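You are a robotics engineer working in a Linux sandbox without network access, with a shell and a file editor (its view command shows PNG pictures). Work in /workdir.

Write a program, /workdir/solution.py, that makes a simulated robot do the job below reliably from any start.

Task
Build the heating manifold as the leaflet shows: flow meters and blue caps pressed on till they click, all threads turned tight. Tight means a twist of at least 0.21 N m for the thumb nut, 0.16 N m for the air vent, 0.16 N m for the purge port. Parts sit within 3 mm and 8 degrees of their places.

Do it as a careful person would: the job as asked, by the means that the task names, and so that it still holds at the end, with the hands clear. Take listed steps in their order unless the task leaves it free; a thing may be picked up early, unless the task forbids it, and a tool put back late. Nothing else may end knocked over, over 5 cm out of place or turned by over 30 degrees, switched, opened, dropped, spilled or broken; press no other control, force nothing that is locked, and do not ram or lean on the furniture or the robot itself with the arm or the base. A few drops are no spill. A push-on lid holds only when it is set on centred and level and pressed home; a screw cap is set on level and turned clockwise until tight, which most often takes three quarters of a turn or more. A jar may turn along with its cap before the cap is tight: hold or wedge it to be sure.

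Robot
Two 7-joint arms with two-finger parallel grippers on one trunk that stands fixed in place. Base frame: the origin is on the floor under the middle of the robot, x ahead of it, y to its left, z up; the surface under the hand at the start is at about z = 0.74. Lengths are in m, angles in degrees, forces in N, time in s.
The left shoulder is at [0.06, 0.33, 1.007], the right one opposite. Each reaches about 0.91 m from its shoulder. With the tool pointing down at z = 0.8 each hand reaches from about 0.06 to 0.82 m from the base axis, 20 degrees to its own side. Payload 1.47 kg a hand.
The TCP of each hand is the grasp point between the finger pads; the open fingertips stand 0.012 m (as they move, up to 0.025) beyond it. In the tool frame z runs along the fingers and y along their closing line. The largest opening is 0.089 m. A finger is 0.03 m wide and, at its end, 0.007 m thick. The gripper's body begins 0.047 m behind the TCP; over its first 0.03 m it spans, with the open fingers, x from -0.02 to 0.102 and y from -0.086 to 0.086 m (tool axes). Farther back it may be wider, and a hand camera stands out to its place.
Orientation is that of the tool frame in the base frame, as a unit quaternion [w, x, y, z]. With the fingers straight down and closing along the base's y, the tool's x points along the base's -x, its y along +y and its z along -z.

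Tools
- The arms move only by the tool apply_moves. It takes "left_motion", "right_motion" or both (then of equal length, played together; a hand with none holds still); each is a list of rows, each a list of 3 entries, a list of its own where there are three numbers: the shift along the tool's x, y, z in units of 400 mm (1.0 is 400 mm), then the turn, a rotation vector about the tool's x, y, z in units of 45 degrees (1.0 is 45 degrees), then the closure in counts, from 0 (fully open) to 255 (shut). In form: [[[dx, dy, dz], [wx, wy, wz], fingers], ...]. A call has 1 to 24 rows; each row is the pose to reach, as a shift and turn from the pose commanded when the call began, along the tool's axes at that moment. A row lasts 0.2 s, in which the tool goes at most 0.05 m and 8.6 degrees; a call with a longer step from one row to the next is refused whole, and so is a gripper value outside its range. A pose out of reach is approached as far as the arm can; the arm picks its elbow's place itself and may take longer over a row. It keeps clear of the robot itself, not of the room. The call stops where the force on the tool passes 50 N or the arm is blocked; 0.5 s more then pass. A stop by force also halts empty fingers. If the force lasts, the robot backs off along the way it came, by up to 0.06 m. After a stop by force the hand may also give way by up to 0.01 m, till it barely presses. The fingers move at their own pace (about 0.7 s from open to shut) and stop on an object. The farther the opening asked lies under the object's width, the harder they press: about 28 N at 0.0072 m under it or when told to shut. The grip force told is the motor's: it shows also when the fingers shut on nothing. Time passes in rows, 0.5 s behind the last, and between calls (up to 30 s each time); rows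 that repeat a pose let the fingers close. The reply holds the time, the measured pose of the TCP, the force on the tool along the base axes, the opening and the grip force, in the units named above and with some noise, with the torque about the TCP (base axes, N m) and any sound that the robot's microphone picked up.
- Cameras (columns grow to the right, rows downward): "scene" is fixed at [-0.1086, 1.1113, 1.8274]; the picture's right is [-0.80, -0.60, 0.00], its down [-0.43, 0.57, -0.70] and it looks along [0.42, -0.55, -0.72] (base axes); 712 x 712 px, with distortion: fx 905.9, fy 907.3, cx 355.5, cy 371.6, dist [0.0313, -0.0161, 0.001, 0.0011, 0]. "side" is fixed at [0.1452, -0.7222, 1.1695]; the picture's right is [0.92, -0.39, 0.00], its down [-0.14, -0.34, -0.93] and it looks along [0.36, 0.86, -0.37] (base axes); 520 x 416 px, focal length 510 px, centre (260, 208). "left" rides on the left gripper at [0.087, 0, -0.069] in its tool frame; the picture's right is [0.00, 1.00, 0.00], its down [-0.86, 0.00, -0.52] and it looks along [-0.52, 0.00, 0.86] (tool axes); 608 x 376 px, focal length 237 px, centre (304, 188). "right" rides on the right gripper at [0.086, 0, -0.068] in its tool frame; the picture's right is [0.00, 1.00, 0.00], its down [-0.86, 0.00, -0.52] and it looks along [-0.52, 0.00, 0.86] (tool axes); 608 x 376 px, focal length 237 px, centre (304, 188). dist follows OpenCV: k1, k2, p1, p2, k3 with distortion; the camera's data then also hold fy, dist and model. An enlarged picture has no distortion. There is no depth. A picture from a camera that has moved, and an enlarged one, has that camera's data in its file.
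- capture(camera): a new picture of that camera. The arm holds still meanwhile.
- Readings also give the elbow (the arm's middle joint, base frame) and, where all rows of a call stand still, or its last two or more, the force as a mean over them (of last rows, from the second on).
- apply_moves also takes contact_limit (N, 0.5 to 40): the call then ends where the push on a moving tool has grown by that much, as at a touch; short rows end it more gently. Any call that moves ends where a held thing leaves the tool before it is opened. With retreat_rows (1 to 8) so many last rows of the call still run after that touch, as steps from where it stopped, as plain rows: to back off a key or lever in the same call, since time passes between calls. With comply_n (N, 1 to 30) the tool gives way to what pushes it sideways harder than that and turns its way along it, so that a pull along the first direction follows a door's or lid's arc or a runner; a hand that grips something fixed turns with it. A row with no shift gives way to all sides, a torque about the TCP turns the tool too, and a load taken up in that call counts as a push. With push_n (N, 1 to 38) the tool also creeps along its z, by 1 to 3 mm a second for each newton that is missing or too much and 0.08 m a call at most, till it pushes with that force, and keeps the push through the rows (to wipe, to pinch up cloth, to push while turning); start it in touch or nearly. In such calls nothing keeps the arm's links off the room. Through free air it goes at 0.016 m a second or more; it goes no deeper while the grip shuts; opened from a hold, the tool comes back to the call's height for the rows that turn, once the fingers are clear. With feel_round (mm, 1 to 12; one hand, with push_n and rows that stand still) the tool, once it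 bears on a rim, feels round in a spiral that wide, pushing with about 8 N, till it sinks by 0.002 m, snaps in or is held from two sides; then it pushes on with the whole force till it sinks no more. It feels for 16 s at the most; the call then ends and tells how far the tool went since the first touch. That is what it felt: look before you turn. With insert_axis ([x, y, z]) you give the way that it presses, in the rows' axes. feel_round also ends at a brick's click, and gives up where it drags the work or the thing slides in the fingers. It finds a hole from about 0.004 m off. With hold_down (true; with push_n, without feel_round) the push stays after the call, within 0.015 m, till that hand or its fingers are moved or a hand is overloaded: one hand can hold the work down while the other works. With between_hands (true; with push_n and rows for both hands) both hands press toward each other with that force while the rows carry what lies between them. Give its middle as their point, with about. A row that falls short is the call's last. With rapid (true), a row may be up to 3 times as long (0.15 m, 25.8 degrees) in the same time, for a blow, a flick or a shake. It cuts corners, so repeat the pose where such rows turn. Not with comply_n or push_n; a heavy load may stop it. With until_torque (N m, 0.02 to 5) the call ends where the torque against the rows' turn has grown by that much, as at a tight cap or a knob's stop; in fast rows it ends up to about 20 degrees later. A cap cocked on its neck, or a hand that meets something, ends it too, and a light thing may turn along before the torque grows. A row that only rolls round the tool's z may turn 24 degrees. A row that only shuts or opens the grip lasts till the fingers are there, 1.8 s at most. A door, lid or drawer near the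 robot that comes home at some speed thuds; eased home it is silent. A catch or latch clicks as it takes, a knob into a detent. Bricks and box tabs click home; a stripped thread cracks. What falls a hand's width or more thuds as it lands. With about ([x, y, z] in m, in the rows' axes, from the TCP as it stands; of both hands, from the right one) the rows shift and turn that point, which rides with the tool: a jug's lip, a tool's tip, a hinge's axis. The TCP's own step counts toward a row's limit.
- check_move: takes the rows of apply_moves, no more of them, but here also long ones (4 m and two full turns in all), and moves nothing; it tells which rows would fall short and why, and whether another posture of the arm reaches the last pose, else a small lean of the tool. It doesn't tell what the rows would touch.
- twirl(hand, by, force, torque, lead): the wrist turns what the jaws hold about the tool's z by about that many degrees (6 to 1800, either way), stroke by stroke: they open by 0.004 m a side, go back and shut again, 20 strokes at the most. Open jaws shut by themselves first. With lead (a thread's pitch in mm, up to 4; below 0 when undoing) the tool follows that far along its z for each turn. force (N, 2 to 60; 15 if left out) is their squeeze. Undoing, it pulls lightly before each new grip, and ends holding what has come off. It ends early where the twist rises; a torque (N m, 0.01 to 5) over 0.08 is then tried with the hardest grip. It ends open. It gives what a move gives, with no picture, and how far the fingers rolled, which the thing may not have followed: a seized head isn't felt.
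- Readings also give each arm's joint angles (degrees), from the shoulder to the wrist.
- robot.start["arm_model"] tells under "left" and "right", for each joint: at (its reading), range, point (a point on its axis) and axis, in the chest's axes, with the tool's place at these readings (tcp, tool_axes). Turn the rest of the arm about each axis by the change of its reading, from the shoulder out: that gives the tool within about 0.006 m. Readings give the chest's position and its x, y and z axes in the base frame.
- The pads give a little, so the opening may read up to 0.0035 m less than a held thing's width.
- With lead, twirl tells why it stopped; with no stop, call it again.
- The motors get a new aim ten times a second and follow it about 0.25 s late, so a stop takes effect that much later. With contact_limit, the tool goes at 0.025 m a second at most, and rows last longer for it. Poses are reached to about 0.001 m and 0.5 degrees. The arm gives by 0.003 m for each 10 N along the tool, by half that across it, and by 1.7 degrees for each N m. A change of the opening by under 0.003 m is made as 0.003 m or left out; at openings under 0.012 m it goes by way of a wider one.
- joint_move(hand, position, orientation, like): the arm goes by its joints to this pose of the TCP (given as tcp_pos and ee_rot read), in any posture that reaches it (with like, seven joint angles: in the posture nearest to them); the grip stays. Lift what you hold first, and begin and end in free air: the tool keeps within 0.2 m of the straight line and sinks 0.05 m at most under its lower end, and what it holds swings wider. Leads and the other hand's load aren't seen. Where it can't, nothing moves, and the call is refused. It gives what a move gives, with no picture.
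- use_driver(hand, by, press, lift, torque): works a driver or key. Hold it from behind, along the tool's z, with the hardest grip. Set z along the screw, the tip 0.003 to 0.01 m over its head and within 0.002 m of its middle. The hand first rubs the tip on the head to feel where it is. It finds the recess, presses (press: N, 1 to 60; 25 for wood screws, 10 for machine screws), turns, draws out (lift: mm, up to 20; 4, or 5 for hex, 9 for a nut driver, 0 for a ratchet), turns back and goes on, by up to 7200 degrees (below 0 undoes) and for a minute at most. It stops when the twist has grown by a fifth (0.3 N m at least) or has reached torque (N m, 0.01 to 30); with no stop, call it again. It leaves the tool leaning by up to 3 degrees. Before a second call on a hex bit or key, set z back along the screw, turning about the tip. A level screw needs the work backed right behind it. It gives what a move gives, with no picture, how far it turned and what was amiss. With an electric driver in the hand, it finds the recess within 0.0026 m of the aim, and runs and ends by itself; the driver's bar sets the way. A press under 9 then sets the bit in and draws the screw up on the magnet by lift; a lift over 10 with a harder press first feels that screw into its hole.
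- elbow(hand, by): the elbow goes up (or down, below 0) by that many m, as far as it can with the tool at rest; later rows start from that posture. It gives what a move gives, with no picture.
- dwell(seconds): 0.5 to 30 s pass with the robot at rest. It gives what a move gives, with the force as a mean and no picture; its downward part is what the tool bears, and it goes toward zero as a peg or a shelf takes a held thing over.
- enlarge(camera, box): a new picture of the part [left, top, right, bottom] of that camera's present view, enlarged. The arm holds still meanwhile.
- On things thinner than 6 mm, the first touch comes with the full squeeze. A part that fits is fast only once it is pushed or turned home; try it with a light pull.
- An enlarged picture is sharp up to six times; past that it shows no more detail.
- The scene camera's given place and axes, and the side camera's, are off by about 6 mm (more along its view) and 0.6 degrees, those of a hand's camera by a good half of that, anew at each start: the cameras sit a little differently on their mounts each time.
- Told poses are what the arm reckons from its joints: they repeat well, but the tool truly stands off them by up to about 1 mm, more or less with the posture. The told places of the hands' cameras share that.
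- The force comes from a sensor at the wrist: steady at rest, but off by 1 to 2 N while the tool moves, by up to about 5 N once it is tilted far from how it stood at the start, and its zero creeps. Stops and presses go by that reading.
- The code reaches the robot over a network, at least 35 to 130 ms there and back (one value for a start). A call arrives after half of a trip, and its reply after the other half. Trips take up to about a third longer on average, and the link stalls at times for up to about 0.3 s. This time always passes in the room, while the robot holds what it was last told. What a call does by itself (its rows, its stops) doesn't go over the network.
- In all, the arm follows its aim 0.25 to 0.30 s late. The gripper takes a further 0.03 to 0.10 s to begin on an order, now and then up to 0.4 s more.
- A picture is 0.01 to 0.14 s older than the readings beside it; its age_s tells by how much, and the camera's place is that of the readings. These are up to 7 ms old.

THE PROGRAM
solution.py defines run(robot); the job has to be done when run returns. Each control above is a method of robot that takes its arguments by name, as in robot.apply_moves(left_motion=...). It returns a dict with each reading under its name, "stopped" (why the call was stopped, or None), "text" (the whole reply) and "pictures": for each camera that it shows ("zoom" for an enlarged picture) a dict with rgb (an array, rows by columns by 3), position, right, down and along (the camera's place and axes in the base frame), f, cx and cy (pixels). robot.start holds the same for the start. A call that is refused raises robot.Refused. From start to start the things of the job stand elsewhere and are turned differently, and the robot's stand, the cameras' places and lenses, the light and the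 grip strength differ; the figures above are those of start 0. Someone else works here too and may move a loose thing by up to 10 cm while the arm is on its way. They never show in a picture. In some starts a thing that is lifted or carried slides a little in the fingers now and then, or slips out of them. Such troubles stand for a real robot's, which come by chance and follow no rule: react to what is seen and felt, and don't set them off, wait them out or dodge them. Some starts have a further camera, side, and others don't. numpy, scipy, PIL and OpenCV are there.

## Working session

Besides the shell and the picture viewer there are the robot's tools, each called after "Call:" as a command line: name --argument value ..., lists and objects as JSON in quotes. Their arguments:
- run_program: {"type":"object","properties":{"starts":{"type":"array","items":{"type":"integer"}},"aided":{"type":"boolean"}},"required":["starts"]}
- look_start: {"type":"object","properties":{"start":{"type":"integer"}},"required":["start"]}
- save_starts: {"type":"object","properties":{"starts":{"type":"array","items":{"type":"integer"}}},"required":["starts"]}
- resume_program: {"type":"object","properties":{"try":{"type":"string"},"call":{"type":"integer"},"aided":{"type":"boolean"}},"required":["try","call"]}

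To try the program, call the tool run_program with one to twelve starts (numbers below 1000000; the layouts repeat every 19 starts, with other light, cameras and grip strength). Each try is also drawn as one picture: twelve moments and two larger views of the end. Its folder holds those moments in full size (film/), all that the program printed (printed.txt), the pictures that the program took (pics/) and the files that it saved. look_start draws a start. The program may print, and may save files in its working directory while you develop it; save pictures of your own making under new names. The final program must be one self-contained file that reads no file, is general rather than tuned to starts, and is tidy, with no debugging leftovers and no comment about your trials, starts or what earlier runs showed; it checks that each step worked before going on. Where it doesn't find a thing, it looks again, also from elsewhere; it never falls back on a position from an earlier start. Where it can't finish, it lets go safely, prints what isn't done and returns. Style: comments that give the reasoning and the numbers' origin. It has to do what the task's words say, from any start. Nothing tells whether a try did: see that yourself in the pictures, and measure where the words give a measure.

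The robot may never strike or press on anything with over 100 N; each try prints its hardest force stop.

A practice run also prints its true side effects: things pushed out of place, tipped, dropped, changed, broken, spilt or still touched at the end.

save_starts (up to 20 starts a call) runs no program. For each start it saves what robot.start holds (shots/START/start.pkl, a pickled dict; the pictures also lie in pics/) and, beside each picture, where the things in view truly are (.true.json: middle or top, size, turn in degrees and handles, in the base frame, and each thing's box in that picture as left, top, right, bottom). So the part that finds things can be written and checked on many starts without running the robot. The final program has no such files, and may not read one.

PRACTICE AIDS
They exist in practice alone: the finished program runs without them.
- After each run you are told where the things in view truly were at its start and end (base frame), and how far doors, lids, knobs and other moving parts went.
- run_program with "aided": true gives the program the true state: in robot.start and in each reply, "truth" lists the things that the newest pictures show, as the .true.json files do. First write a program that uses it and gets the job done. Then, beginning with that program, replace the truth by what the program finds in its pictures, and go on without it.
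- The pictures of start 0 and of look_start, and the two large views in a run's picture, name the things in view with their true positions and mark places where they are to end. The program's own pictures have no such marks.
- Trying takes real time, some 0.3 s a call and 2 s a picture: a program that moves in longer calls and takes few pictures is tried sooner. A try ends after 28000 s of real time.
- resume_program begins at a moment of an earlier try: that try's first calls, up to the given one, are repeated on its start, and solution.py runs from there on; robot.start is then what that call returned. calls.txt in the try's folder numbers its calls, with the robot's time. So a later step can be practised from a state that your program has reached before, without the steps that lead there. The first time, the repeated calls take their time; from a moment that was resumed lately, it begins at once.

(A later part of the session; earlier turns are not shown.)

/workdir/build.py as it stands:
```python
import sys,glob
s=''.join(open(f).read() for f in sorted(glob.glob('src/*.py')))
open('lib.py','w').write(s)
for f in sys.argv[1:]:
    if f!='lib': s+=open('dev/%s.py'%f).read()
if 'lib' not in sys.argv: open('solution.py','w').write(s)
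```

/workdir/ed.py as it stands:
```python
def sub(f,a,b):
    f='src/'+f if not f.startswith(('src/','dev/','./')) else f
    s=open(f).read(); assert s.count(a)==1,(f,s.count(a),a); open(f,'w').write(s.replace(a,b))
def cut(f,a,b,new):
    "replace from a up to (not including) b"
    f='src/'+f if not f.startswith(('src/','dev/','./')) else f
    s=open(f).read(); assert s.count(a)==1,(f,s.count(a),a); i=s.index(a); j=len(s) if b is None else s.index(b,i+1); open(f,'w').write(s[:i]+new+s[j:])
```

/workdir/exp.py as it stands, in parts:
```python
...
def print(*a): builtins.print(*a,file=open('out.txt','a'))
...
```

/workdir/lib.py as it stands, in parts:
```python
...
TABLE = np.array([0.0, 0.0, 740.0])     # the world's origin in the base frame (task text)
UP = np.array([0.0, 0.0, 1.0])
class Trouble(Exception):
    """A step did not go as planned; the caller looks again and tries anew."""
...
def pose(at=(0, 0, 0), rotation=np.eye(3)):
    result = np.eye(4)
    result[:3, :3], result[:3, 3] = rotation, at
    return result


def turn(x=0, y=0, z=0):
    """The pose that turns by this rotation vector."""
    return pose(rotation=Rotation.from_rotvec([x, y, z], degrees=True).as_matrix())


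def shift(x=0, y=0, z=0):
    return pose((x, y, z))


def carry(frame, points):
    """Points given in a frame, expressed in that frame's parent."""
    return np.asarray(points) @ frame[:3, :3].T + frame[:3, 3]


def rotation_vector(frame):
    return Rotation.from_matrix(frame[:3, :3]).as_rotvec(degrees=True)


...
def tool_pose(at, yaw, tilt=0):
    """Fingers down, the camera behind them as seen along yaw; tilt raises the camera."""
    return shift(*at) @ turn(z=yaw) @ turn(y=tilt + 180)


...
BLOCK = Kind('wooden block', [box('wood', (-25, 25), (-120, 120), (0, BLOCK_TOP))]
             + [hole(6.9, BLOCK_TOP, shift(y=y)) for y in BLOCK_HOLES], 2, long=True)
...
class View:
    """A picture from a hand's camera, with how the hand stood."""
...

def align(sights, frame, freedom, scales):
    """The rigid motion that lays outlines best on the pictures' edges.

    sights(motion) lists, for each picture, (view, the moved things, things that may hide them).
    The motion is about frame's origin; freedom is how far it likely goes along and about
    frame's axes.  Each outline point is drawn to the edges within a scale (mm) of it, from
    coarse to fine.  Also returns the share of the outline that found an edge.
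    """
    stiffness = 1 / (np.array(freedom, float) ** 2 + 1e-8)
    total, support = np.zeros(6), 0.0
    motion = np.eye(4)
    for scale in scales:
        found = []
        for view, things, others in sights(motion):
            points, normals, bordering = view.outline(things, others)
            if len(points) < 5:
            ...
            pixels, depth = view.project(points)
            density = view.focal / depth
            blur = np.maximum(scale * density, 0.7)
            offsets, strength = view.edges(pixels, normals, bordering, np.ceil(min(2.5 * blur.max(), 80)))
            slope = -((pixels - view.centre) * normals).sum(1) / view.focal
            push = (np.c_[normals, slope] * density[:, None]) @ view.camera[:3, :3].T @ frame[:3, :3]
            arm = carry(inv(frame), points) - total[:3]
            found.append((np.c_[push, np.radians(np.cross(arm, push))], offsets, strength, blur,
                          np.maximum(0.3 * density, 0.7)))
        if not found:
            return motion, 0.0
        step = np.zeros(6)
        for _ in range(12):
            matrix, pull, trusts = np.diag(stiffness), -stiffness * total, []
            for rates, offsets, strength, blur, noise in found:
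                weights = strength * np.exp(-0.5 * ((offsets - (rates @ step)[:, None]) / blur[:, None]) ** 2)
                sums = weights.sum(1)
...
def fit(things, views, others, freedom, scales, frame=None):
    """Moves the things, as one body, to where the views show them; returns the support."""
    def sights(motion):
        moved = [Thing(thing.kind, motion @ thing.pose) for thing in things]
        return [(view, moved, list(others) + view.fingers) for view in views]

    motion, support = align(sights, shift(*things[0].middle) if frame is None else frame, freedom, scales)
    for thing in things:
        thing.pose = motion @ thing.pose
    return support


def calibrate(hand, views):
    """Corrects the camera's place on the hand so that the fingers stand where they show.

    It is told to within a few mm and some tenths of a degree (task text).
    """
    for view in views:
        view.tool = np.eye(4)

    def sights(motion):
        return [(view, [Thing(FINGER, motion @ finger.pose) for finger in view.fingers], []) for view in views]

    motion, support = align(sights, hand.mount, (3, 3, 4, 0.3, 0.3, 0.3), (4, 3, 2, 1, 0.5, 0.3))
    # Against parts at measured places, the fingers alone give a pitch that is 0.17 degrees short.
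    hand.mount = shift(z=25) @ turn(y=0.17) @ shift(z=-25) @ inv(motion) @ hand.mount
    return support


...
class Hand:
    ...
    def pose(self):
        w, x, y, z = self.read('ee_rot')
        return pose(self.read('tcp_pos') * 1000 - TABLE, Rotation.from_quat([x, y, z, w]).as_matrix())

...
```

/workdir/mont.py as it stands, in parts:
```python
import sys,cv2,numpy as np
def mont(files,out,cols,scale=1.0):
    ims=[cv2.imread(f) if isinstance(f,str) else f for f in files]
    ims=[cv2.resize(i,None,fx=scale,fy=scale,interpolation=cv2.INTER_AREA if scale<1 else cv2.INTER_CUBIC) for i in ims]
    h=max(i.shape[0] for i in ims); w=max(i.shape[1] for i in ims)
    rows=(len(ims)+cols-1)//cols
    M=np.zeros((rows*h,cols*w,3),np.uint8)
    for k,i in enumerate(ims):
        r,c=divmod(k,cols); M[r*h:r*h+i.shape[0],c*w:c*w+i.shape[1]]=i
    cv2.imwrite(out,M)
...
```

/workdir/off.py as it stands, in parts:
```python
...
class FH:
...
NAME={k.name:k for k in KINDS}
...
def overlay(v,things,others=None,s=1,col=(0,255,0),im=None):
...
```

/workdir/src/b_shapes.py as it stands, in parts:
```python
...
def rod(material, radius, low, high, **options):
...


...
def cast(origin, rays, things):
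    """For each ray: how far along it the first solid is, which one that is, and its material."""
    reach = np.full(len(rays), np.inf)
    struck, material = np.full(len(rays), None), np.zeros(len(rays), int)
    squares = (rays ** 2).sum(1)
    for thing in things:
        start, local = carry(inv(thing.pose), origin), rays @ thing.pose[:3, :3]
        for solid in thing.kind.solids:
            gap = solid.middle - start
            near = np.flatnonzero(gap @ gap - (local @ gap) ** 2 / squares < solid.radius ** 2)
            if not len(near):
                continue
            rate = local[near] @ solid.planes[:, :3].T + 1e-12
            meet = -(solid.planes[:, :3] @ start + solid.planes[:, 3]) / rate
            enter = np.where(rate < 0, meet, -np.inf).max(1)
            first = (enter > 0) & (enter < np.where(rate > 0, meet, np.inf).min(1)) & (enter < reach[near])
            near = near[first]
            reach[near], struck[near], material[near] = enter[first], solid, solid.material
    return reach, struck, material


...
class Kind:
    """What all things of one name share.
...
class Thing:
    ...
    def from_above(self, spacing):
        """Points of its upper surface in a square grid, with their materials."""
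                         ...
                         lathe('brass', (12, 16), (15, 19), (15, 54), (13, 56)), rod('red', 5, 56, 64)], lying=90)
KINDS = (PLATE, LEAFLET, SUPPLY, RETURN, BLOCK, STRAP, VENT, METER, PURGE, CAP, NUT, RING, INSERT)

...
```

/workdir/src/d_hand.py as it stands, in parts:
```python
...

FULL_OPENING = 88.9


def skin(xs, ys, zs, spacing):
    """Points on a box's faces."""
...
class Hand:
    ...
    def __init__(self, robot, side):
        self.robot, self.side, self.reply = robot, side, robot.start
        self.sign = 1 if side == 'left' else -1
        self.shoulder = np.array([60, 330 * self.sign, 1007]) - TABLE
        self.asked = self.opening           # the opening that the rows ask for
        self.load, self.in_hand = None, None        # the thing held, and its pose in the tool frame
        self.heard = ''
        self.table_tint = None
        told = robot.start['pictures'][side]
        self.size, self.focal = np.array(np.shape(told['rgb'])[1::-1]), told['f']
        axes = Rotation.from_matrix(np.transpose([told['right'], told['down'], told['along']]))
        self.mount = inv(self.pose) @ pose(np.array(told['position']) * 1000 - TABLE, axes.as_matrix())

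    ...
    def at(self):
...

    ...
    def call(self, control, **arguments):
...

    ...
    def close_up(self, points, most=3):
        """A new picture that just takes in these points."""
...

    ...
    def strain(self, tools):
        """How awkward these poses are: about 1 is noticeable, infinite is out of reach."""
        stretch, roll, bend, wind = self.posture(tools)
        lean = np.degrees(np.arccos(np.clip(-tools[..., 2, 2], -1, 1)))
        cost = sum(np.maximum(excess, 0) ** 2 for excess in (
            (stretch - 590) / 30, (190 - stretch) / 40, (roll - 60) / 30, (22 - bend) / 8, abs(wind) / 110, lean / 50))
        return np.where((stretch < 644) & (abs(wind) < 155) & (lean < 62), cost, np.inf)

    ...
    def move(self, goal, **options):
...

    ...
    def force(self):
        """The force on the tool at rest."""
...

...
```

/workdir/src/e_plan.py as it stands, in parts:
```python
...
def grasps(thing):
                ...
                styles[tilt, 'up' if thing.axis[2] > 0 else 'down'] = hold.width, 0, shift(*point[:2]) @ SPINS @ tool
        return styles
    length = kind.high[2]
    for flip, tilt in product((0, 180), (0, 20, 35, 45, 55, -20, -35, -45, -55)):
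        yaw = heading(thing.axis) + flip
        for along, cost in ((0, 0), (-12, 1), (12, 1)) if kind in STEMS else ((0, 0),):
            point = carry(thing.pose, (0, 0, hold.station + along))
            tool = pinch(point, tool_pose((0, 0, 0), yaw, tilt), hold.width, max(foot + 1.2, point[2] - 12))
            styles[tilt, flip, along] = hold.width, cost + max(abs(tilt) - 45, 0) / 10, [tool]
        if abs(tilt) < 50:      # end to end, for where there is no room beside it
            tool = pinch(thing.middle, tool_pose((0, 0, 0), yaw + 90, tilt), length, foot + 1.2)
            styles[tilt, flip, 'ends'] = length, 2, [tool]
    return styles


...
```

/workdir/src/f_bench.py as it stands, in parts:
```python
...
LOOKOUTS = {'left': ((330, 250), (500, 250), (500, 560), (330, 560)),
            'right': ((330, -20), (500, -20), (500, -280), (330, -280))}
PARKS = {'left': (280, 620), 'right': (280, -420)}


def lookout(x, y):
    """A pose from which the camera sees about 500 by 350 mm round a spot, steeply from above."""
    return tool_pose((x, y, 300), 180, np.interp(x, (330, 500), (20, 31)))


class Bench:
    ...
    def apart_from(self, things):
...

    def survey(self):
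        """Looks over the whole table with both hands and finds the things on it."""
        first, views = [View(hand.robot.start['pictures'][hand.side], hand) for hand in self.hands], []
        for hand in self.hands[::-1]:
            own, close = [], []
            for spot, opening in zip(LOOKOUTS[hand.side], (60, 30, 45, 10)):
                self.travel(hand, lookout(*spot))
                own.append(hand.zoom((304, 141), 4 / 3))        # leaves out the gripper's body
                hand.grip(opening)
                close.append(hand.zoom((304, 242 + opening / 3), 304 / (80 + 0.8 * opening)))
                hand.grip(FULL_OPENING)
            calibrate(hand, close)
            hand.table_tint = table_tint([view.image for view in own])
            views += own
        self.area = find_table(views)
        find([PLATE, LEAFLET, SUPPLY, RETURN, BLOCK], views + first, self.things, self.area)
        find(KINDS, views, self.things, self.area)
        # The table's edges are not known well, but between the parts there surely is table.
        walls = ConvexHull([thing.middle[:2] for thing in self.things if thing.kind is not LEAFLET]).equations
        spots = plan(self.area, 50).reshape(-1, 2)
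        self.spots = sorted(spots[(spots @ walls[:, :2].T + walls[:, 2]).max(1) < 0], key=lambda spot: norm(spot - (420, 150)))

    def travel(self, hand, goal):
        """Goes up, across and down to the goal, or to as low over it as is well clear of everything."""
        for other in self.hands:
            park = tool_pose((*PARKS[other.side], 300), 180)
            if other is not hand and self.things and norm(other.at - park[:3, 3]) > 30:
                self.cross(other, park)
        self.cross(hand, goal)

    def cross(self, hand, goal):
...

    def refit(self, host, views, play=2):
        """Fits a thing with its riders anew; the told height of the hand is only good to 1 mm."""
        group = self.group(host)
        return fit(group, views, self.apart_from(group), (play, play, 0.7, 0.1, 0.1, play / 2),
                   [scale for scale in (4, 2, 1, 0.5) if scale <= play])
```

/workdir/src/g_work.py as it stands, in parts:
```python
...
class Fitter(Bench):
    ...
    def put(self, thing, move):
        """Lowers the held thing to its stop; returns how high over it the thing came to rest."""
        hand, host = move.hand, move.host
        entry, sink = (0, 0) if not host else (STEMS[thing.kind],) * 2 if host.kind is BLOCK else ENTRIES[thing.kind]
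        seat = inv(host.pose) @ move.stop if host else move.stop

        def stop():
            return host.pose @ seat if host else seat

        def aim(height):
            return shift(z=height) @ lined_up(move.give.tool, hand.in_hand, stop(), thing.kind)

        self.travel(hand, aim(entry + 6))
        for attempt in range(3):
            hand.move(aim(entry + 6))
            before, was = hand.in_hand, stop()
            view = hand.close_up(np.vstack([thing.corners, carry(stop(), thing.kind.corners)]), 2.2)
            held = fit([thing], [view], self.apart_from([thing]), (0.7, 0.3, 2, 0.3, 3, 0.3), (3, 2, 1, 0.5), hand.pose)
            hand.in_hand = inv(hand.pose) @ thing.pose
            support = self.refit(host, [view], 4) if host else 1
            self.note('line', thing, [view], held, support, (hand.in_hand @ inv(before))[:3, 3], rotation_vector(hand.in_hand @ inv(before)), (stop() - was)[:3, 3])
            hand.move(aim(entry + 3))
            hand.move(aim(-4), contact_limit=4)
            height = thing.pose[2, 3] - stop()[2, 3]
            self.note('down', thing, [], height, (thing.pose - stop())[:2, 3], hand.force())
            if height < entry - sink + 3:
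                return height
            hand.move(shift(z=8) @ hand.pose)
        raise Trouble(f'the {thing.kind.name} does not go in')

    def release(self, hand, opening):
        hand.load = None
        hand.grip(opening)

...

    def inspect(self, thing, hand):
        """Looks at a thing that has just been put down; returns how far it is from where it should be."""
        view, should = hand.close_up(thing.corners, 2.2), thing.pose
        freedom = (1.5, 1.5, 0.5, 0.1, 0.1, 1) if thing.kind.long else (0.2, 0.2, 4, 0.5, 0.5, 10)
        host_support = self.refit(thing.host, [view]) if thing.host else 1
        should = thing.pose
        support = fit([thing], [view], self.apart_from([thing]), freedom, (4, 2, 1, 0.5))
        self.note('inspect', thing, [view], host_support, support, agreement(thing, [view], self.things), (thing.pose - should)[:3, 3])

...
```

```bash
cd /workdir && for k in 0 1 3; do echo == $k; cut -c1-260 runs/020_start$k/out.txt; done
```

```text
== 0
42 plan bar left [460.  479.4  24. ] 4.59 back plate [0, 0]
47 look bar n001 n002 0.64 0.66 1.21 [-0.7 -0.1 -0. ]
54 line bar n003 0.79 0.84 [-0.8 -0.1  0.7] [-0.5  0.1  0.1] [-1.1 -0.6 -0.1]
57 down bar 0.17 [ 0.1 -0. ] [ 0.8 -0.3 -5.5]
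61 inspect bar n004 0.75 0.75 (0.48 0.54) [-0.1 -0.1  0. ]
61 plan bar left [498.5  -7.3  24. ] 4.70 back plate [0, 0]
64 look bar n005 n006 0.68 0.74 1.21 [-0.9 -0.5 -0. ]
72 line bar n007 0.78 0.77 [-0.8 -0.   1.3] [ 0.5  0.  -0.3] [-0.2 -0.3  0.1]
75 down bar -0.36 [0.1 0.6] [ 1.  -0.3 -5.9]
79 inspect bar n008 0.72 0.70 (0.54 0.51) [ 0.2 -0.  -0. ]
79 plan strap left [311.9 209.5   5. ] 4.86 back plate [0, 0]
82 look strap n009 n010 0.83 0.87 2.00 [-0.5  0.5 -0. ]
89 line strap n011 0.79 0.74 [-0.9  0.   0.9] [ 0.1 -0.1 -0.1] [-0.4 -1.3  0.4]
92 down strap -0.05 [0.  0.2] [ 0.1 -0.4  0.1]
96 inspect strap n012 0.76 0.82 (0.46 0.95) [ 0.2 -0.   0.6]
96 plan strap left [321.4 348.2   5. ] 5.38 back plate [0, 0]
100 look strap n013 n014 0.80 0.87 2.00 [-0.1 -0.2 -0. ]
107 line strap n015 0.78 0.74 [-1.1 -0.1  0.6] [ 0.   0.  -0.1] [-0.5  0.7 -1.9]
110 down strap 10.39 [-0.7  1.1] [-0.3  2.2 -1.1]
113 line strap n016 0.78 0.76 [ 0.   0.  -0.2] [ 0.   0.2 -0. ] [ 0.2  0.5 -0. ]
116 down strap 0.10 [-0.1  0.5] [0.5 0.2 0.3]
120 inspect strap n017 0.77 0.83 (0.49 0.96) [-0.2  0.3  0.2]
120 plan nut left [607.2 140.3   7. ] 4.00 back plate [0, 0]
123 look nut n018 n019 0.83 0.87 2.00 [-0.6 -0.9 -0. ]
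130 line nut n020 0.85 0.76 [-1.5  0.   1.1] [-0.1  1.4  0. ] [-0.2 -1.6 -1.1]
133 down nut 8.26 [0.1 1. ] [ 0.6 -0.2  0.2]
134 twirl nut [453.3 394.5  89.8] None -0.03, 0.01]
right_opening: 0.0889
right_grasp_force: 0.0
right_joint angles: [-9.2, -49.2, -8.5, 143.4, -6.5, 85.9, -14.3]
right_elbow: [-0.127, -0.308, 1.238]
chest position: [-0.0001, -0.0002, 1.007]
chest axes: [[1.0, 0.0, 0.0], [0.0, 1.0, 0.0], [0.0, 0.0, 1.0]]
fingers rolled: 1050.0
strokes: 7
135 twirl nut [453.2 394.6  86.9] None , -0.04, 0.0]
right_opening: 0.0889
right_grasp_force: 0.1
right_joint angles: [-9.2, -49.2, -8.5, 143.4, -6.5, 85.9, -14.3]
right_elbow: [-0.127, -0.308, 1.238]
chest position: [-0.0001, -0.0002, 1.007]
chest axes: [[1.0, 0.0, 0.0], [0.0, 1.0, 0.0], [0.0, 0.0, 1.0]]
fingers rolled: 900.0
strokes: 6
136 twirl nut [453.2 394.7  86.3] the twist at the wrist rose to the torque asked for ght_joint angles: [-9.2, -49.2, -8.5, 143.4, -6.5, 85.9, -14.3]
right_elbow: [-0.127, -0.308, 1.238]
chest position: [-0.0001, -0.0002, 1.007]
chest axes: [[1.0, 0.0, 0.0], [0.0, 1.0, 0.0], [0.0, 0.0, 1.0]]
fingers rolled: 231.0
strokes: 4
stopped: the twist at the wrist rose to the torque asked for
140 inspect nut n021 0.75 0.84 (0.59 0.93) [0.2 0.5 0.2]
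140 plan nut right [ 673.3 -104.6    7. ] 4.01 back plate [0, 0]
145 look nut n022 n023 0.83 0.80 2.00 [-0.6 -0.1  0. ]
152 line nut n024 0.86 0.81 [-0.7  0.1 -0. ] [ 0.1  0.5 -0. ] [-0.4  0.7 -1.4]
155 down nut 8.58 [0.2 0.8] [ 1.   3.  -0.6]
156 twirl nut [451.3 151.3  90.5] None  -0.07, 0.0]
right_opening: 0.0445
right_grasp_force: 0.0
right_joint angles: [62.9, 38.3, -15.8, 87.2, 12.4, 56.4, 169.1]
right_elbow: [0.1741, -0.139, 1.2051]
chest position: [-0.0001, -0.0002, 1.007]
chest axes: [[1.0, 0.0, 0.0], [0.0, 1.0, 0.0], [0.0, 0.0, 1.0]]
fingers rolled: 1070.0
strokes: 7
157 twirl nut [450.4 150.3  88. ] None 3, -0.06, 0.01]
right_opening: 0.0445
right_grasp_force: 0.0
right_joint angles: [63.2, 38.0, -16.0, 88.3, 12.6, 55.2, 169.1]
right_elbow: [0.172, -0.14, 1.2071]
chest position: [-0.0001, -0.0002, 1.007]
chest axes: [[1.0, 0.0, 0.0], [0.0, 1.0, 0.0], [0.0, 0.0, 1.0]]
fingers rolled: 900.0
strokes: 6
158 twirl nut [450.8 150.9  87.2] the twist at the wrist rose to the torque asked for ight_joint angles: [34.9, 38.8, 20.5, 88.3, -15.1, 55.2, -11.1]
right_elbow: [0.231, -0.188, 1.2049]
chest position: [-0.0001, -0.0002, 1.007]
chest axes: [[1.0, 0.0, 0.0], [0.0, 1.0, 0.0], [0.0, 0.0, 1.0]]
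fingers rolled: 206.0
strokes: 4
stopped: the twist at the wrist rose to the torque asked for
162 inspect nut n025 0.78 0.82 (0.65 0.93) [ 0.   0.4 -0.5]
162 plan meter left [672.4 618.6   9.6] 11.90 wooden block [45, -49]
167 look meter n026 n027 0.80 0.84 2.00 [-0.4  0.3 -0. ]
175 line meter n028 0.75 0.33 [-1.4 -0.2  0.9] [-0.2 -0.6  0.3] [ -2.7 -19.4  -0.9]
178 down meter 11.99 [0.3 0.7] [-0.1 -0.7 -0.6]
181 line meter n029 0.74 0.33 [-1.1 -0.1  0.1] [ 0.1  1.4 -0.1] [ 11.  -19.1   0.1]
184 down meter -4.07 [ 0.4 -0.2] [-0.2 -0.8 -1.1]
188 inspect meter n030 0.33 0.62 (0.19 0.92) [-0.4 -0.8  5.4]
188 plan meter left [534.  538.9  41.6] 4.01 supply bar [0, 1]
191 look meter n031 n032 0.65 0.18 2.00 [ 1.8  3.4 -0. ]
191 Traceback (most recent call last):
  File "solution.py", line 1378, in run
    try: _run(_Robot(robot))
         ~~~~^^^^^^^^^^^^^^^
  File "solution.py", line 1342, in run
    fitter.build(step)
    ~~~~~~~~~~~~^^^^^^
  File "solution.py", line 1312, in build
    self.shift_once(thing, move, step.finish if move.host is host else None)
    ~~~~~~~~~~~~~~~^^^^^^^^^^^^^^^^^^^^^^^^^^^^^^^^^^^^^^^^^^^^^^^^^^^^^^^^^
  File "solution.py", line 1288, in shift_once
    self.take(thing, move)
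    ~~~~~~~~~^^^^^^^^^^^^^
  File "solution.py", line 1192, in take
    raise Trouble(f'the {thing.kind.name} is not where it was')
<run_path>.Trouble: the flow meter is not where it was

191 end, cpu 37.33
== 1
42 plan bar left [465.  404.8  24. ] 4.39 back plate [0, 0]
46 look bar n001 n002 0.69 0.71 1.23 [-0.7  0.  -0. ]
53 line bar n003 0.82 0.86 [-0.4 -0.1  0.1] [-0.5 -0.1 -0.1] [-0.4 -0.2  0.7]
56 down bar -0.60 [0.2 0.4] [ 0.5  0.1 -5.5]
60 inspect bar n004 0.79 0.79 (0.53 0.51) [-0.1  0.  -0.1]
60 plan bar left [407.3 -59.4  24. ] 4.67 back plate [0, 0]
63 look bar n005 n006 0.74 0.75 1.23 [-0.4  0.2 -0. ]
70 line bar n007 0.80 0.82 [-0.5  0.   0.5] [ 0.6 -0.1  0. ] [-0.2  0.   0.1]
73 down bar -0.05 [-0.2  0.7] [-0.2  0.2 -5.3]
77 inspect bar n008 0.77 0.76 (0.52 0.50) [ 0.1 -0.  -0.1]
77 plan strap left [253.7 145.3   5. ] 4.72 back plate [0, 0]
80 look strap n009 n010 0.85 0.84 2.00 [-0.3  0.1 -0. ]
87 line strap n011 0.83 0.77 [-0.6 -0.   0.4] [ 0.   0.6 -0.1] [-1.4 -1.4  0.1]
90 down strap 0.20 [ 0.  -0.2] [0.  0.1 0.5]
94 inspect strap n012 0.80 0.85 (0.47 0.95) [-0.6 -0.  -0.2]
94 plan strap right [244.5 327.    5. ] 4.93 back plate [0, 0]
99 look strap n013 n014 0.84 0.88 2.00 [-0.  -0.6 -0. ]
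106 line strap n015 0.78 0.76 [-0.5 -0.   0. ] [-0.  -0.3 -0.1] [-0.1  1.1 -0.2]
109 down strap -0.02 [-0.4  0.4] [ 0.3 -0.5 -0. ]
113 inspect strap n016 0.78 0.83 (0.52 0.96) [-1.6  0.2 -0.3]
113 plan nut left [565.6 293.4   7. ] 4.00 back plate [0, 0]
120 look nut n017 n018 0.85 0.90 2.00 [-0.7  0.3 -0. ]
127 line nut n019 0.87 0.80 [-0.6 -0.   0.2] [-0.   0.5 -0. ] [-1.  -1.1 -1.5]
130 down nut 8.24 [0.3 0.8] [0.4 2.3 0.7]
131 twirl nut [412.4 292.2  90.3] None 03, 0.09, 0.01]
right_opening: 0.0888
right_grasp_force: 0.0
right_joint angles: [-15.2, -48.8, -4.7, 143.6, -3.6, 85.2, -17.9]
right_elbow: [-0.121, -0.2858, 1.2391]
chest position: [-0.0, -0.0, 1.007]
chest axes: [[1.0, 0.0, 0.0], [0.0, 1.0, 0.0], [0.0, 0.0, 1.0]]
fingers rolled: 1060.0
strokes: 7
132 twirl nut [412.8 292.3  86.6] None 0.02, 0.1, 0.02]
right_opening: 0.0888
right_grasp_force: 0.1
right_joint angles: [-15.1, -48.8, -4.7, 143.6, -3.6, 85.2, -17.9]
right_elbow: [-0.121, -0.2858, 1.2391]
chest position: [-0.0, -0.0, 1.007]
chest axes: [[1.0, 0.0, 0.0], [0.0, 1.0, 0.0], [0.0, 0.0, 1.0]]
fingers rolled: 900.0
strokes: 6
133 twirl nut [412.8 292.4  85.5] the twist at the wrist rose to the torque asked for 
right_joint angles: [-15.1, -48.8, -4.7, 143.6, -3.6, 85.2, -17.9]
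right_elbow: [-0.121, -0.2858, 1.2391]
chest position: [-0.0, -0.0, 1.007]
chest axes: [[1.0, 0.0, 0.0], [0.0, 1.0, 0.0], [0.0, 0.0, 1.0]]
fingers rolled: 208.0
strokes: 4
stopped: the twist at the wrist rose to the torque asked for
137 inspect nut n020 0.80 0.86 (0.62 0.93) [ 0.2  0.3 -0.1]
137 plan nut left [566.8 181.6   7. ] 4.00 back plate [0, 0]
140 look nut n021 n022 0.86 0.89 2.00 [-0.6 -0.  -0. ]
147 line nut n023 0.87 0.79 [-1.2 -0.   0.5] [-0.   0.8  0. ] [-0.8  2.3 -1.1]
150 down nut 8.65 [0.4 0.9] [-0.2  0.2  0.3]
151 twirl nut [394.   49.   92.1] None 07, 0.08, 0.01]
right_opening: 0.0888
right_grasp_force: 0.0
right_joint angles: [-15.1, -48.8, -4.8, 143.6, -3.6, 85.2, -17.9]
right_elbow: [-0.121, -0.2858, 1.2391]
chest position: [-0.0, -0.0, 1.007]
chest axes: [[1.0, 0.0, 0.0], [0.0, 1.0, 0.0], [0.0, 0.0, 1.0]]
fingers rolled: 1090.0
strokes: 7
152 twirl nut [394.4  49.1  90.8] None .04, 0.13, 0.01]
right_opening: 0.0888
right_grasp_force: 0.0
right_joint angles: [-15.1, -48.8, -4.8, 143.6, -3.6, 85.2, -17.9]
right_elbow: [-0.121, -0.2858, 1.2391]
chest position: [-0.0, -0.0, 1.007]
chest axes: [[1.0, 0.0, 0.0], [0.0, 1.0, 0.0], [0.0, 0.0, 1.0]]
fingers rolled: 900.0
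strokes: 6
153 twirl nut [393.3  48.8  90.3] the twist at the wrist rose to the torque asked for 
right_joint angles: [-15.1, -48.8, -4.8, 143.6, -3.6, 85.2, -17.9]
right_elbow: [-0.121, -0.2858, 1.2391]
chest position: [-0.0, -0.0, 1.007]
chest axes: [[1.0, 0.0, 0.0], [0.0, 1.0, 0.0], [0.0, 0.0, 1.0]]
fingers rolled: 183.0
strokes: 4
stopped: the twist at the wrist rose to the torque asked for
157 inspect nut n024 0.75 0.87 (0.62 0.94) [-0.1 -0.   1.6]
157 plan meter left [433.3 470.9   9.6] 13.89 wooden block [-35, 59]
160 look meter n025 n026 0.85 0.84 2.00 [-0.5  0.6 -0. ]
167 line meter n027 0.89 0.73 [-1.1 -0.1 -2.9] [ 0.2 15.7  0.2] [-0.6  0.4 -1.8]
170 down meter 18.94 [ 0.9 -0.8] [-0.2 -0.2  0.2]
173 line meter n028 0.89 0.83 [-0.5  0.   0.6] [0.2 0.1 0. ] [0.  0.8 0.7]
176 down meter 17.52 [ 0.3 -0.2] [-0.6 -0.7  0.7]
179 line meter n029 0.89 0.82 [-1.  -0.1  1.4] [ 0.1  0.5 -0. ] [ 0.2  0.1 -0.2]
182 down meter 16.04 [0.5 0.1] [-0.4 -0.2  0.1]
183 Traceback (most recent call last):
  File "solution.py", line 1378, in run
    try: _run(_Robot(robot))
         ~~~~^^^^^^^^^^^^^^^
  File "solution.py", line 1342, in run
    fitter.build(step)
    ~~~~~~~~~~~~^^^^^^
  File "solution.py", line 1312, in build
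    self.shift_once(thing, move, step.finish if move.host is host else None)
    ~~~~~~~~~~~~~~~^^^^^^^^^^^^^^^^^^^^^^^^^^^^^^^^^^^^^^^^^^^^^^^^^^^^^^^^^
  File "solution.py", line 1290, in shift_once
    self.put(thing, move)
    ~~~~~~~~^^^^^^^^^^^^^
  File "solution.py", line 1237, in put
    raise Trouble(f'the {thing.kind.name} does not go in')
<run_path>.Trouble: the flow meter does not go in

183 end, cpu 20.40
== 3
7   SHORT right [500. -20. 300.] 20.37 6.07 [ 39.3  -7.5   3.5 123.5 -29.8  41.3  55.7]
12   stopped apply_moves stopped in row 5 (left hand): the force on the tool passed its limit at 56 N (the readings are from after the stop) (hand on the other arm); the comma
12 el(hand, lookout(*spot))
    ~~~~~~~~~~~^^^^^^^^^^^^^^^^^^^^^^
  File "solution.py", line 1125, in travel
    self.cross(hand, goal)
    ~~~~~~~~~~^^^^^^^^^^^^
  File "solution.py", line 1373, in _cross2
    _cross(self,hand,goal); e=norm((hand.at-goal[:3,3])[:2]); a=norm(rotation_vector(hand.pose@inv(goal)))
    ~~~~~~^^^^^^^^^^^^^^^^
  File "solution.py", line 1154, in cross
    raise Trouble(f'the {hand.side} hand was stopped on its way: {stopped}')
<run_path>.Trouble: the right hand was stopped on its way: stopped in row 5 (left hand): the force on the tool passed its limit at 56 N (the readings are from after the stop) (hand on the other arm); the commanded pose is now the measured one

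12 end, cpu 0.78
```

```bash
cd /workdir && cat >> off.py <<'E'
def note(run,n):
    d=pickle.load(open('runs/%s/n%03d.pkl'%(run,n),'rb')); d['rgb']=cv2.imdecode(d['jpg'],1)
    m,tt,_=d['hands'][d['side']=='right']; h=FH(d['side'],m); h.table_tint=tt; h.pose=d['tool']; h.opening=d['opening']
    v=View(d,h); v.rgb=d['rgb']; K=[Thing(NAME[t[0]],t[1]) for t in d['things']]
    for t,(_,_,p,i) in zip(K,d['things']): t.perched=p; t.host=None if i is None else K[i]
    return v,K,(None if d['index'] is None else K[d['index']]),d
E
cat > sv.py <<'E'
# sv.py run n n n [run n n]  -> v/a.png  (negative n: no overlay)
from off import *
ims=[]
for a in sys.argv[1:]:
    if '_' in a: run=a; continue
    v,K,t,d=note(run,abs(int(a))); im=overlay(v,K if int(a)>0 else [])
    cv2.putText(im,'%s %s %s'%(run,a,d['tag']),(4,14),0,.45,(255,0,255),1); ims.append(im)
c=2 if len(ims)<7 else 3
ims+=[ims[0]*0]*(-len(ims)%c)
cv2.imwrite('v/a.png',np.vstack([np.hstack(ims[i:i+c]) for i in range(0,len(ims),c)]))
E
python3 sv.py 020_start0 28 29 15 020_start1 26 27 29
python3 - <<'E'
import pickle,numpy as np
for k in range(19):
    s=pickle.load(open('/workdir/shots/%d/start.pkl'%k,'rb')); print(k,s['left_tcp_pos'],s['right_tcp_pos'],s['left_ee_rot'],s['right_ee_rot'],s['chest position'],list(s['pictures']))
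E
```

```text
0 [0.3968, 0.2377, 1.0625] [0.4284, -0.1751, 1.0754] [-0.001, 0.0, 1.0, 0.001] [0.0, 0.0, 1.0, 0.0] [-0.0001, -0.0002, 1.007] ['scene', 'right', 'left', 'side']
1 [0.3695, 0.2788, 1.0987] [0.3779, -0.1025, 1.0842] [0.0, 0.0, 1.0, 0.001] [0.0, 0.0, 1.0, 0.0] [-0.0, -0.0, 1.007] ['scene', 'right', 'left', 'side']
2 [0.455, 0.0831, 1.0104] [0.3927, -0.2443, 1.0692] [0.0, 0.0, 1.0, 0.0] [0.0, -0.001, 1.0, -0.001] [0.0001, 0.0, 1.007] ['scene', 'right', 'left', 'side']
3 [0.4483, 0.1127, 1.0125] [0.4166, -0.2009, 1.0145] [-0.001, 0.0, 1.0, 0.0] [0.0, -0.001, 1.0, 0.0] [0.0001, -0.0001, 1.007] ['scene', 'right', 'left', 'side']
4 [0.3911, 0.2469, 1.0839] [0.3798, -0.0945, 1.0802] [0.001, 0.0, 1.0, 0.001] [0.0, 0.001, 1.0, 0.0] [-0.0, 0.0001, 1.0071] ['scene', 'right', 'left', 'side']
5 [0.428, 0.3192, 1.0347] [0.4496, -0.1095, 1.0426] [0.0, 0.002, 1.0, 0.0] [0.0, 0.0, 1.0, 0.0] [0.0001, 0.0001, 1.007] ['scene', 'right', 'left', 'side']
6 [0.4157, 0.204, 1.0794] [0.4005, -0.2316, 1.0558] [0.001, 0.0, 1.0, 0.0] [0.0, -0.001, 1.0, 0.0] [-0.0001, 0.0, 1.0069] ['scene', 'right', 'left', 'side']
7 [0.5098, 0.4247, 0.9986] [0.3846, -0.0746, 1.0634] [0.0, 0.0, 1.0, 0.0] [0.0, 0.0, 1.0, 0.0] [0.0002, 0.0001, 1.0071] ['scene', 'right', 'left', 'side']
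8 [0.38, 0.2638, 1.0988] [0.4579, -0.0703, 1.0406] [0.001, 0.0, 1.0, -0.001] [0.001, -0.001, 1.0, 0.0] [-0.0001, -0.0001, 1.007] ['scene', 'right', 'left', 'side']
9 [0.4608, 0.2206, 1.0071] [0.4314, -0.1667, 1.0388] [0.0, -0.001, 1.0, 0.0] [0.0, -0.001, 1.0, 0.0] [0.0003, 0.0001, 1.007] ['scene', 'right', 'left', 'side']
10 [0.4032, 0.2271, 1.0663] [0.369, -0.1321, 1.0756] [0.0, 0.0, 1.0, 0.0] [0.0, 0.0, 1.0, 0.0] [-0.0001, 0.0002, 1.0069] ['scene', 'right', 'left', 'side']
11 [0.4209, 0.1921, 1.0096] [0.4538, -0.2075, 1.0002] [0.0, 0.0, 1.0, 0.001] [0.0, -0.001, 1.0, 0.0] [0.0, 0.0, 1.0071] ['scene', 'right', 'left', 'side']
12 [0.4281, 0.1762, 1.0455] [0.3595, -0.1538, 1.0851] [0.0, -0.001, 1.0, 0.0] [0.0, -0.002, 1.0, 0.0] [0.0001, -0.0001, 1.007] ['scene', 'right', 'left', 'side']
13 [0.357, 0.2948, 1.0994] [0.3878, -0.0551, 1.0985] [0.001, -0.001, 1.0, 0.0] [0.0, 0.0, 1.0, 0.0] [-0.0001, -0.0001, 1.007] ['scene', 'right', 'left', 'side']
14 [0.452, 0.3005, 1.0335] [0.3791, -0.0987, 1.0929] [0.0, -0.001, 1.0, 0.0] [0.0, 0.0, 1.0, 0.0] [0.0001, 0.0002, 1.0072] ['scene', 'right', 'left', 'side']
15 [0.401, 0.3533, 1.0908] [0.4592, -0.0607, 1.0016] [0.0, -0.001, 1.0, 0.0] [0.0, 0.0, 1.0, 0.0] [0.0, 0.0001, 1.0069] ['scene', 'right', 'left', 'side']
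16 [0.4206, 0.1933, 1.0726] [0.3774, -0.1047, 1.0985] [0.0, 0.0, 1.0, 0.0] [0.001, 0.001, 1.0, 0.001] [-0.0001, 0.0001, 1.007] ['scene', 'right', 'left', 'side']
17 [0.4981, 0.3314, 1.0284] [0.4839, -0.1178, 1.0334] [-0.001, -0.001, 1.0, 0.0] [0.0, 0.0, 1.0, 0.0] [0.0002, -0.0, 1.0071] ['scene', 'right', 'left', 'side']
18 [0.4228, 0.2786, 1.03] [0.3726, -0.1207, 1.0817] [0.0, 0.0, 1.0, 0.0] [0.001, -0.001, 1.0, 0.0] [0.0002, -0.0001, 1.0071] ['scene', 'right', 'left', 'side']
```

View /workdir/v/a.png

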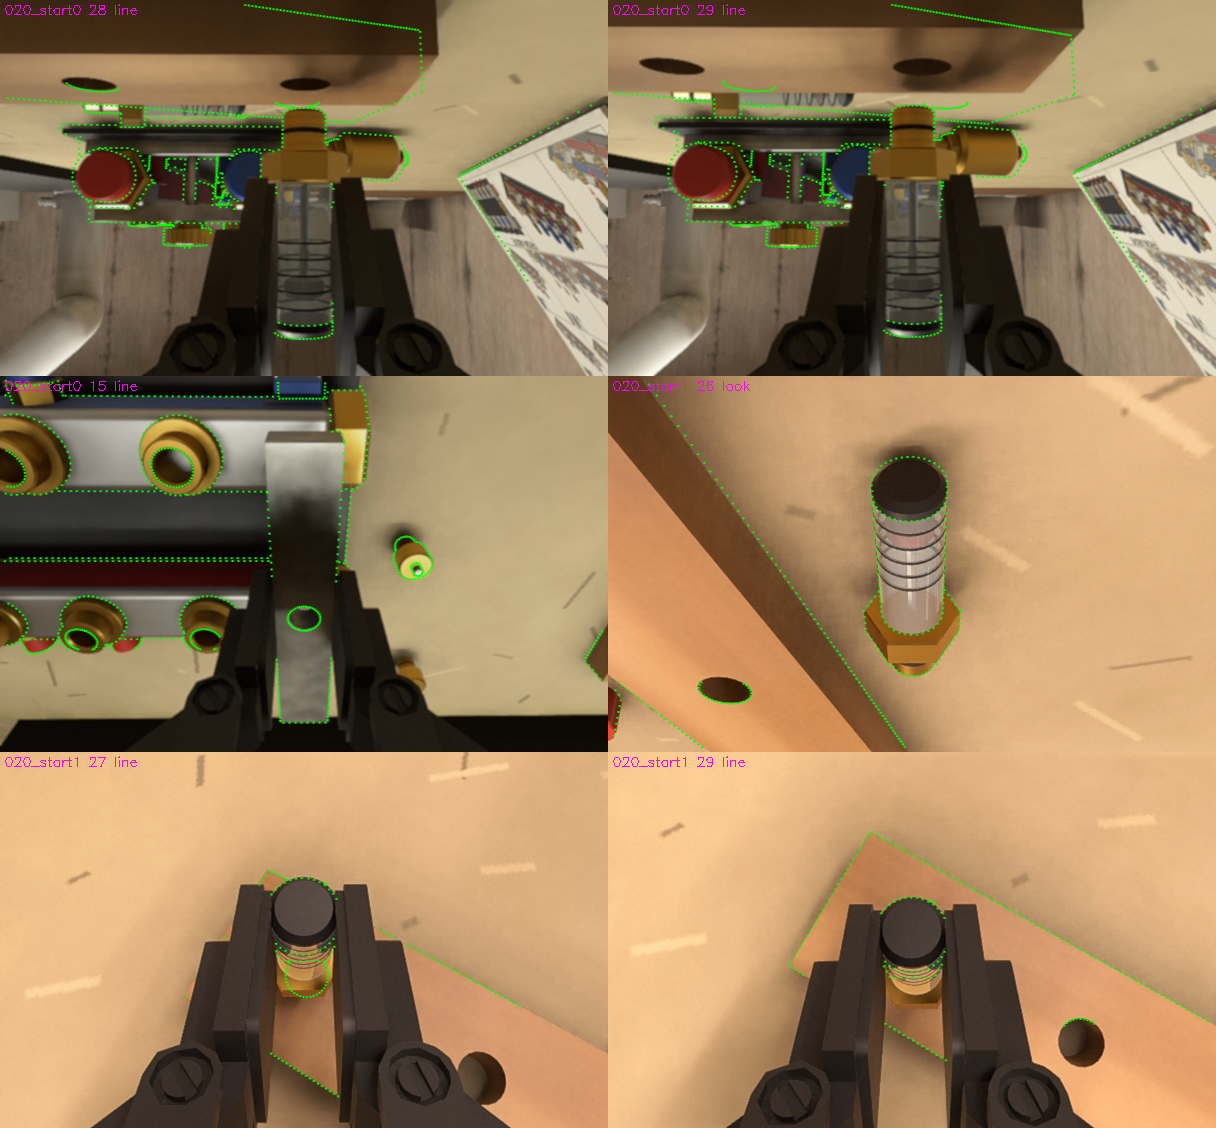

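```bash
cd /workdir && python3 - <<'E'
from ed import *
sub('c_fit.py',"def align(sights, frame, freedom, scales):","def align(sights, frame, freedom, scales, worth):")
sub('c_fit.py',"""    coarse to fine.  Also returns the share of the outline that found an edge.
""","""    coarse to fine.  The points of one picture err alike, so together they count as only
    worth points.  Also returns the share of the outline that found an edge.
""")
sub('c_fit.py',"np.maximum(0.3 * density, 0.7)))","np.maximum(0.3 * density, 0.7) * np.sqrt(max(len(points) / worth, 1))))")
sub('c_fit.py',"if frame is None else frame, freedom, scales)","if frame is None else frame, freedom, scales, 15)")
sub('c_fit.py',"(4, 3, 2, 1, 0.5, 0.3))","(4, 3, 2, 1, 0.5, 0.3), np.inf)")
E
cat > t24.py <<'E'
from off import *
def grp(K,h): return [h]+[r for t in K if t.host is h for r in grp(K,t)]
v,K,t,d=note('020_start0',28); _,K0,_,_=note('020_start0',27)
i=min([i for i,t in enumerate(K) if t.kind is BLOCK],key=lambda i:norm(K[i].middle-v.tool[:3,3])); B=K[i]; B.pose=K0[i].pose
ims=[overlay(v,K)]; p=B.pose
print(fit([B],[v],[t for t in K if t is not B],(1,1,.6,.1,.1,.4),(2,1,.5)),(B.pose-p)[:3,3],p[:3,3]); ims.append(overlay(v,K))
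v,K,t,d=note('020_start1',27)
import lib
t.pose=v.tool@turn(y=-15.7)@shift(1.1,0,2.9)@inv(v.tool)@t.pose; ims.append(overlay(v,K)); p=t.pose
print(fit([t],[v],[o for o in K if o is not t],(.7,.3,.6,.3,1.5,.3),(2,1,.5),v.tool),(inv(v.tool)@t.pose@inv(p)@v.tool)[:3,3],rotation_vector(inv(v.tool)@t.pose@inv(p)@v.tool)); ims.append(overlay(v,K))
cv2.imwrite('v/a.png',np.vstack([np.hstack(ims[i:i+2]) for i in (0,2)]))
E
python3 t24.py
```

```text
0.8490253646222312 [-0.48  0.37 -1.03] [434.99 579.11  -0.  ]
0.8526703551942639 [-1.72  0.16 -0.54] [-0.12  6.45 -0.07]
```

View /workdir/v/a.png

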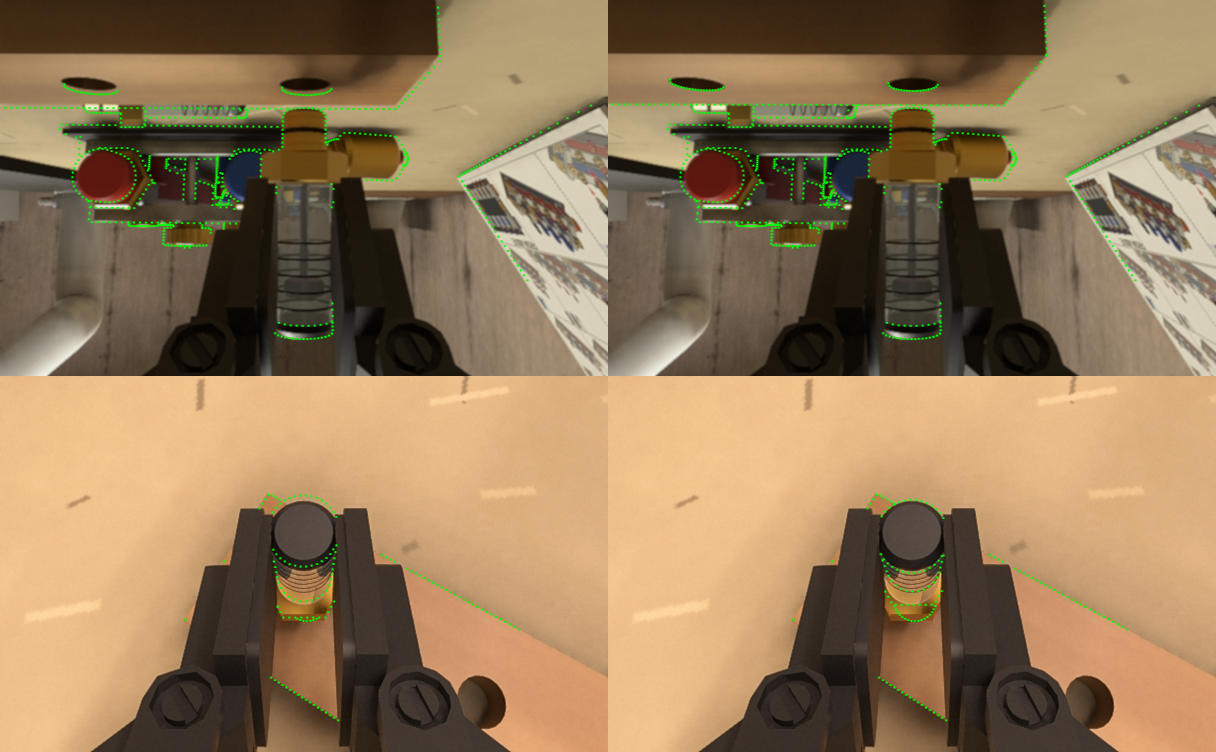

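```bash
cd /workdir && python3 - <<'E'
from ed import *
sub('b_shapes.py',"KINDS = (","MOUNT = Kind('arm mount', [rod('unsure', 75, 0, 380)])\nKINDS = (")
sub('d_hand.py',"FULL_OPENING = 88.9\n","""FULL_OPENING = 88.9
SHOULDERS = {'left': (60, 330, 267), 'right': (60, -330, 267)}
PARKS = {'left': (280, 620, 300), 'right': (280, -420, 300)}        # where a hand waits while the other works
""")
sub('d_hand.py',"""        self.shoulder = np.array([60, 330 * self.sign, 1007]) - TABLE
""","""        self.shoulder, self.park = np.array(SHOULDERS[side]), tool_pose(PARKS[side], 180)
""")
sub('d_hand.py',"""        return np.where((stretch < 644) & (abs(wind) < 155) & (lean < 62), cost, np.inf)""",
"""        sides = tools[..., 1, 3], tools[..., 1, 3] - 247 * tools[..., 1, 2]      # of the TCP and the wrist
        apart = np.min([self.sign * (y - PARKS['right' if self.sign > 0 else 'left'][1]) for y in sides], 0)
        return np.where((stretch < 644) & (abs(wind) < 155) & (lean < 62) & (apart > 250), cost, np.inf)""")
sub('e_plan.py',"""        for thing in things:
            points = thing.from_above(1.9)[0]""","""        for thing in things + [Thing(MOUNT, shift(x, y)) for x, y, _ in SHOULDERS.values()]:
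            points = thing.from_above(1.9)[0]""")
sub('e_plan.py',"hold.width, cost + max(abs(tilt) - 45, 0) / 10, [tool]","hold.width, cost + max(abs(tilt) - 45, 0) / 10 + 2 * (tilt < 0), [tool]")
cut('f_bench.py',"PARKS = {","\n\ndef lookout","")
sub('f_bench.py',"for hand in self.hands[::-1]:","for hand in self.hands:")
sub('f_bench.py',"""'right': ((330, -20), (500, -20), (500, -280), (330, -280))}""","""'right': ((330, -280), (500, -280), (500, -20), (330, -20))}""")
cut('f_bench.py',"            park = tool_pose(","        self.cross(hand, goal)","""            if other is not hand and norm(other.at - other.park[:3, 3]) > 30:
                self.cross(other, other.park)
""")
cut('f_bench.py',"    def refit(",None,'''    def refit(self, host, views, play=1):
        """Fits a thing with its riders anew; the told height of the hand is only good to 1 mm."""
        group = self.group(host)
        return fit(group, views, self.apart_from(group), (play, play, 0.5, 0.05, 0.05, play / 2),
                   [scale for scale in (4, 2, 1, 0.5) if scale <= 2 * play])
''')
cut('g_work.py',"        self.travel(hand, aim(entry + 6))","    def release(",'''        self.travel(hand, aim(entry + 6))
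        hand.move(aim(entry + 6))
        before, was = hand.in_hand, stop()
        view = hand.close_up(np.vstack([thing.corners, carry(stop(), thing.kind.corners)]), 2.2)
        held = fit([thing], [view], self.apart_from([thing]), (0.7, 0.3, 0.5, 0.3, 0.5, 0.3), (2, 1, 0.5), hand.pose)
        hand.in_hand = inv(hand.pose) @ thing.pose
        support = self.refit(host, [view]) if host else 1
        self.note('line', thing, [view], held, support, (hand.in_hand @ inv(before))[:3, 3], rotation_vector(hand.in_hand @ inv(before)), (inv(hand.pose) @ (stop() - was))[:3, 3])
        for along, across in ((0, 0), (1.5, 0), (-1.5, 0), (3, 0), (-3, 0), (0, 1.5), (0, -1.5)):
            sideways = move.give.tool[:3, 1]
            off = shift(*(along * np.cross(UP, sideways) + across * sideways))
            hand.move(off @ aim(entry + 3))
            hand.move(off @ aim(-4), contact_limit=4)
            height = thing.pose[2, 3] - stop()[2, 3]
            self.note('down', thing, [], height, (thing.pose - stop())[:2, 3], hand.force(), hand.opening)
            if height < entry - sink + 3:
                return height
            hand.move(shift(z=4) @ hand.pose)
        raise Trouble(f'the {thing.kind.name} does not go in')

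''')
cut('g_work.py',"        hand.load = None\n        for _ in range(3):","    def inspect(",'''        seated, tool = shift(z=seat[2, 3] - thing.pose[2, 3]) @ hand.pose, hand.pose
        hand.load, rolled = None, 0
        for _ in range(5):
            stopped = hand.call('twirl', hand=hand.side, by=900, force=15, torque=torque, lead=lead)
            hand.asked, rolled = hand.opening, rolled + hand.reply['fingers rolled']
            self.note('twirl', thing, [], hand.at - seated[:3, 3], rolled, stopped)
            if stopped:
                break
            hand.move(shift(z=max(tool[2, 3] - lead * rolled / 360, seated[2, 3]) - hand.at[2]) @ hand.pose)

''')
sub('g_work.py',"(1.5, 1.5, 0.5, 0.1, 0.1, 1) if thing.kind.long else (0.2, 0.2, 4, 0.5, 0.5, 10)","(1.5, 1.5, 0.3, 0.1, 0.1, 1) if thing.kind.long else (0.3, 0.3, 4, 0.5, 0.5, 30)")
E
python3 build.py trace && python3 -c "import solution" && rm -f out.txt
```

```text
(no output)
```

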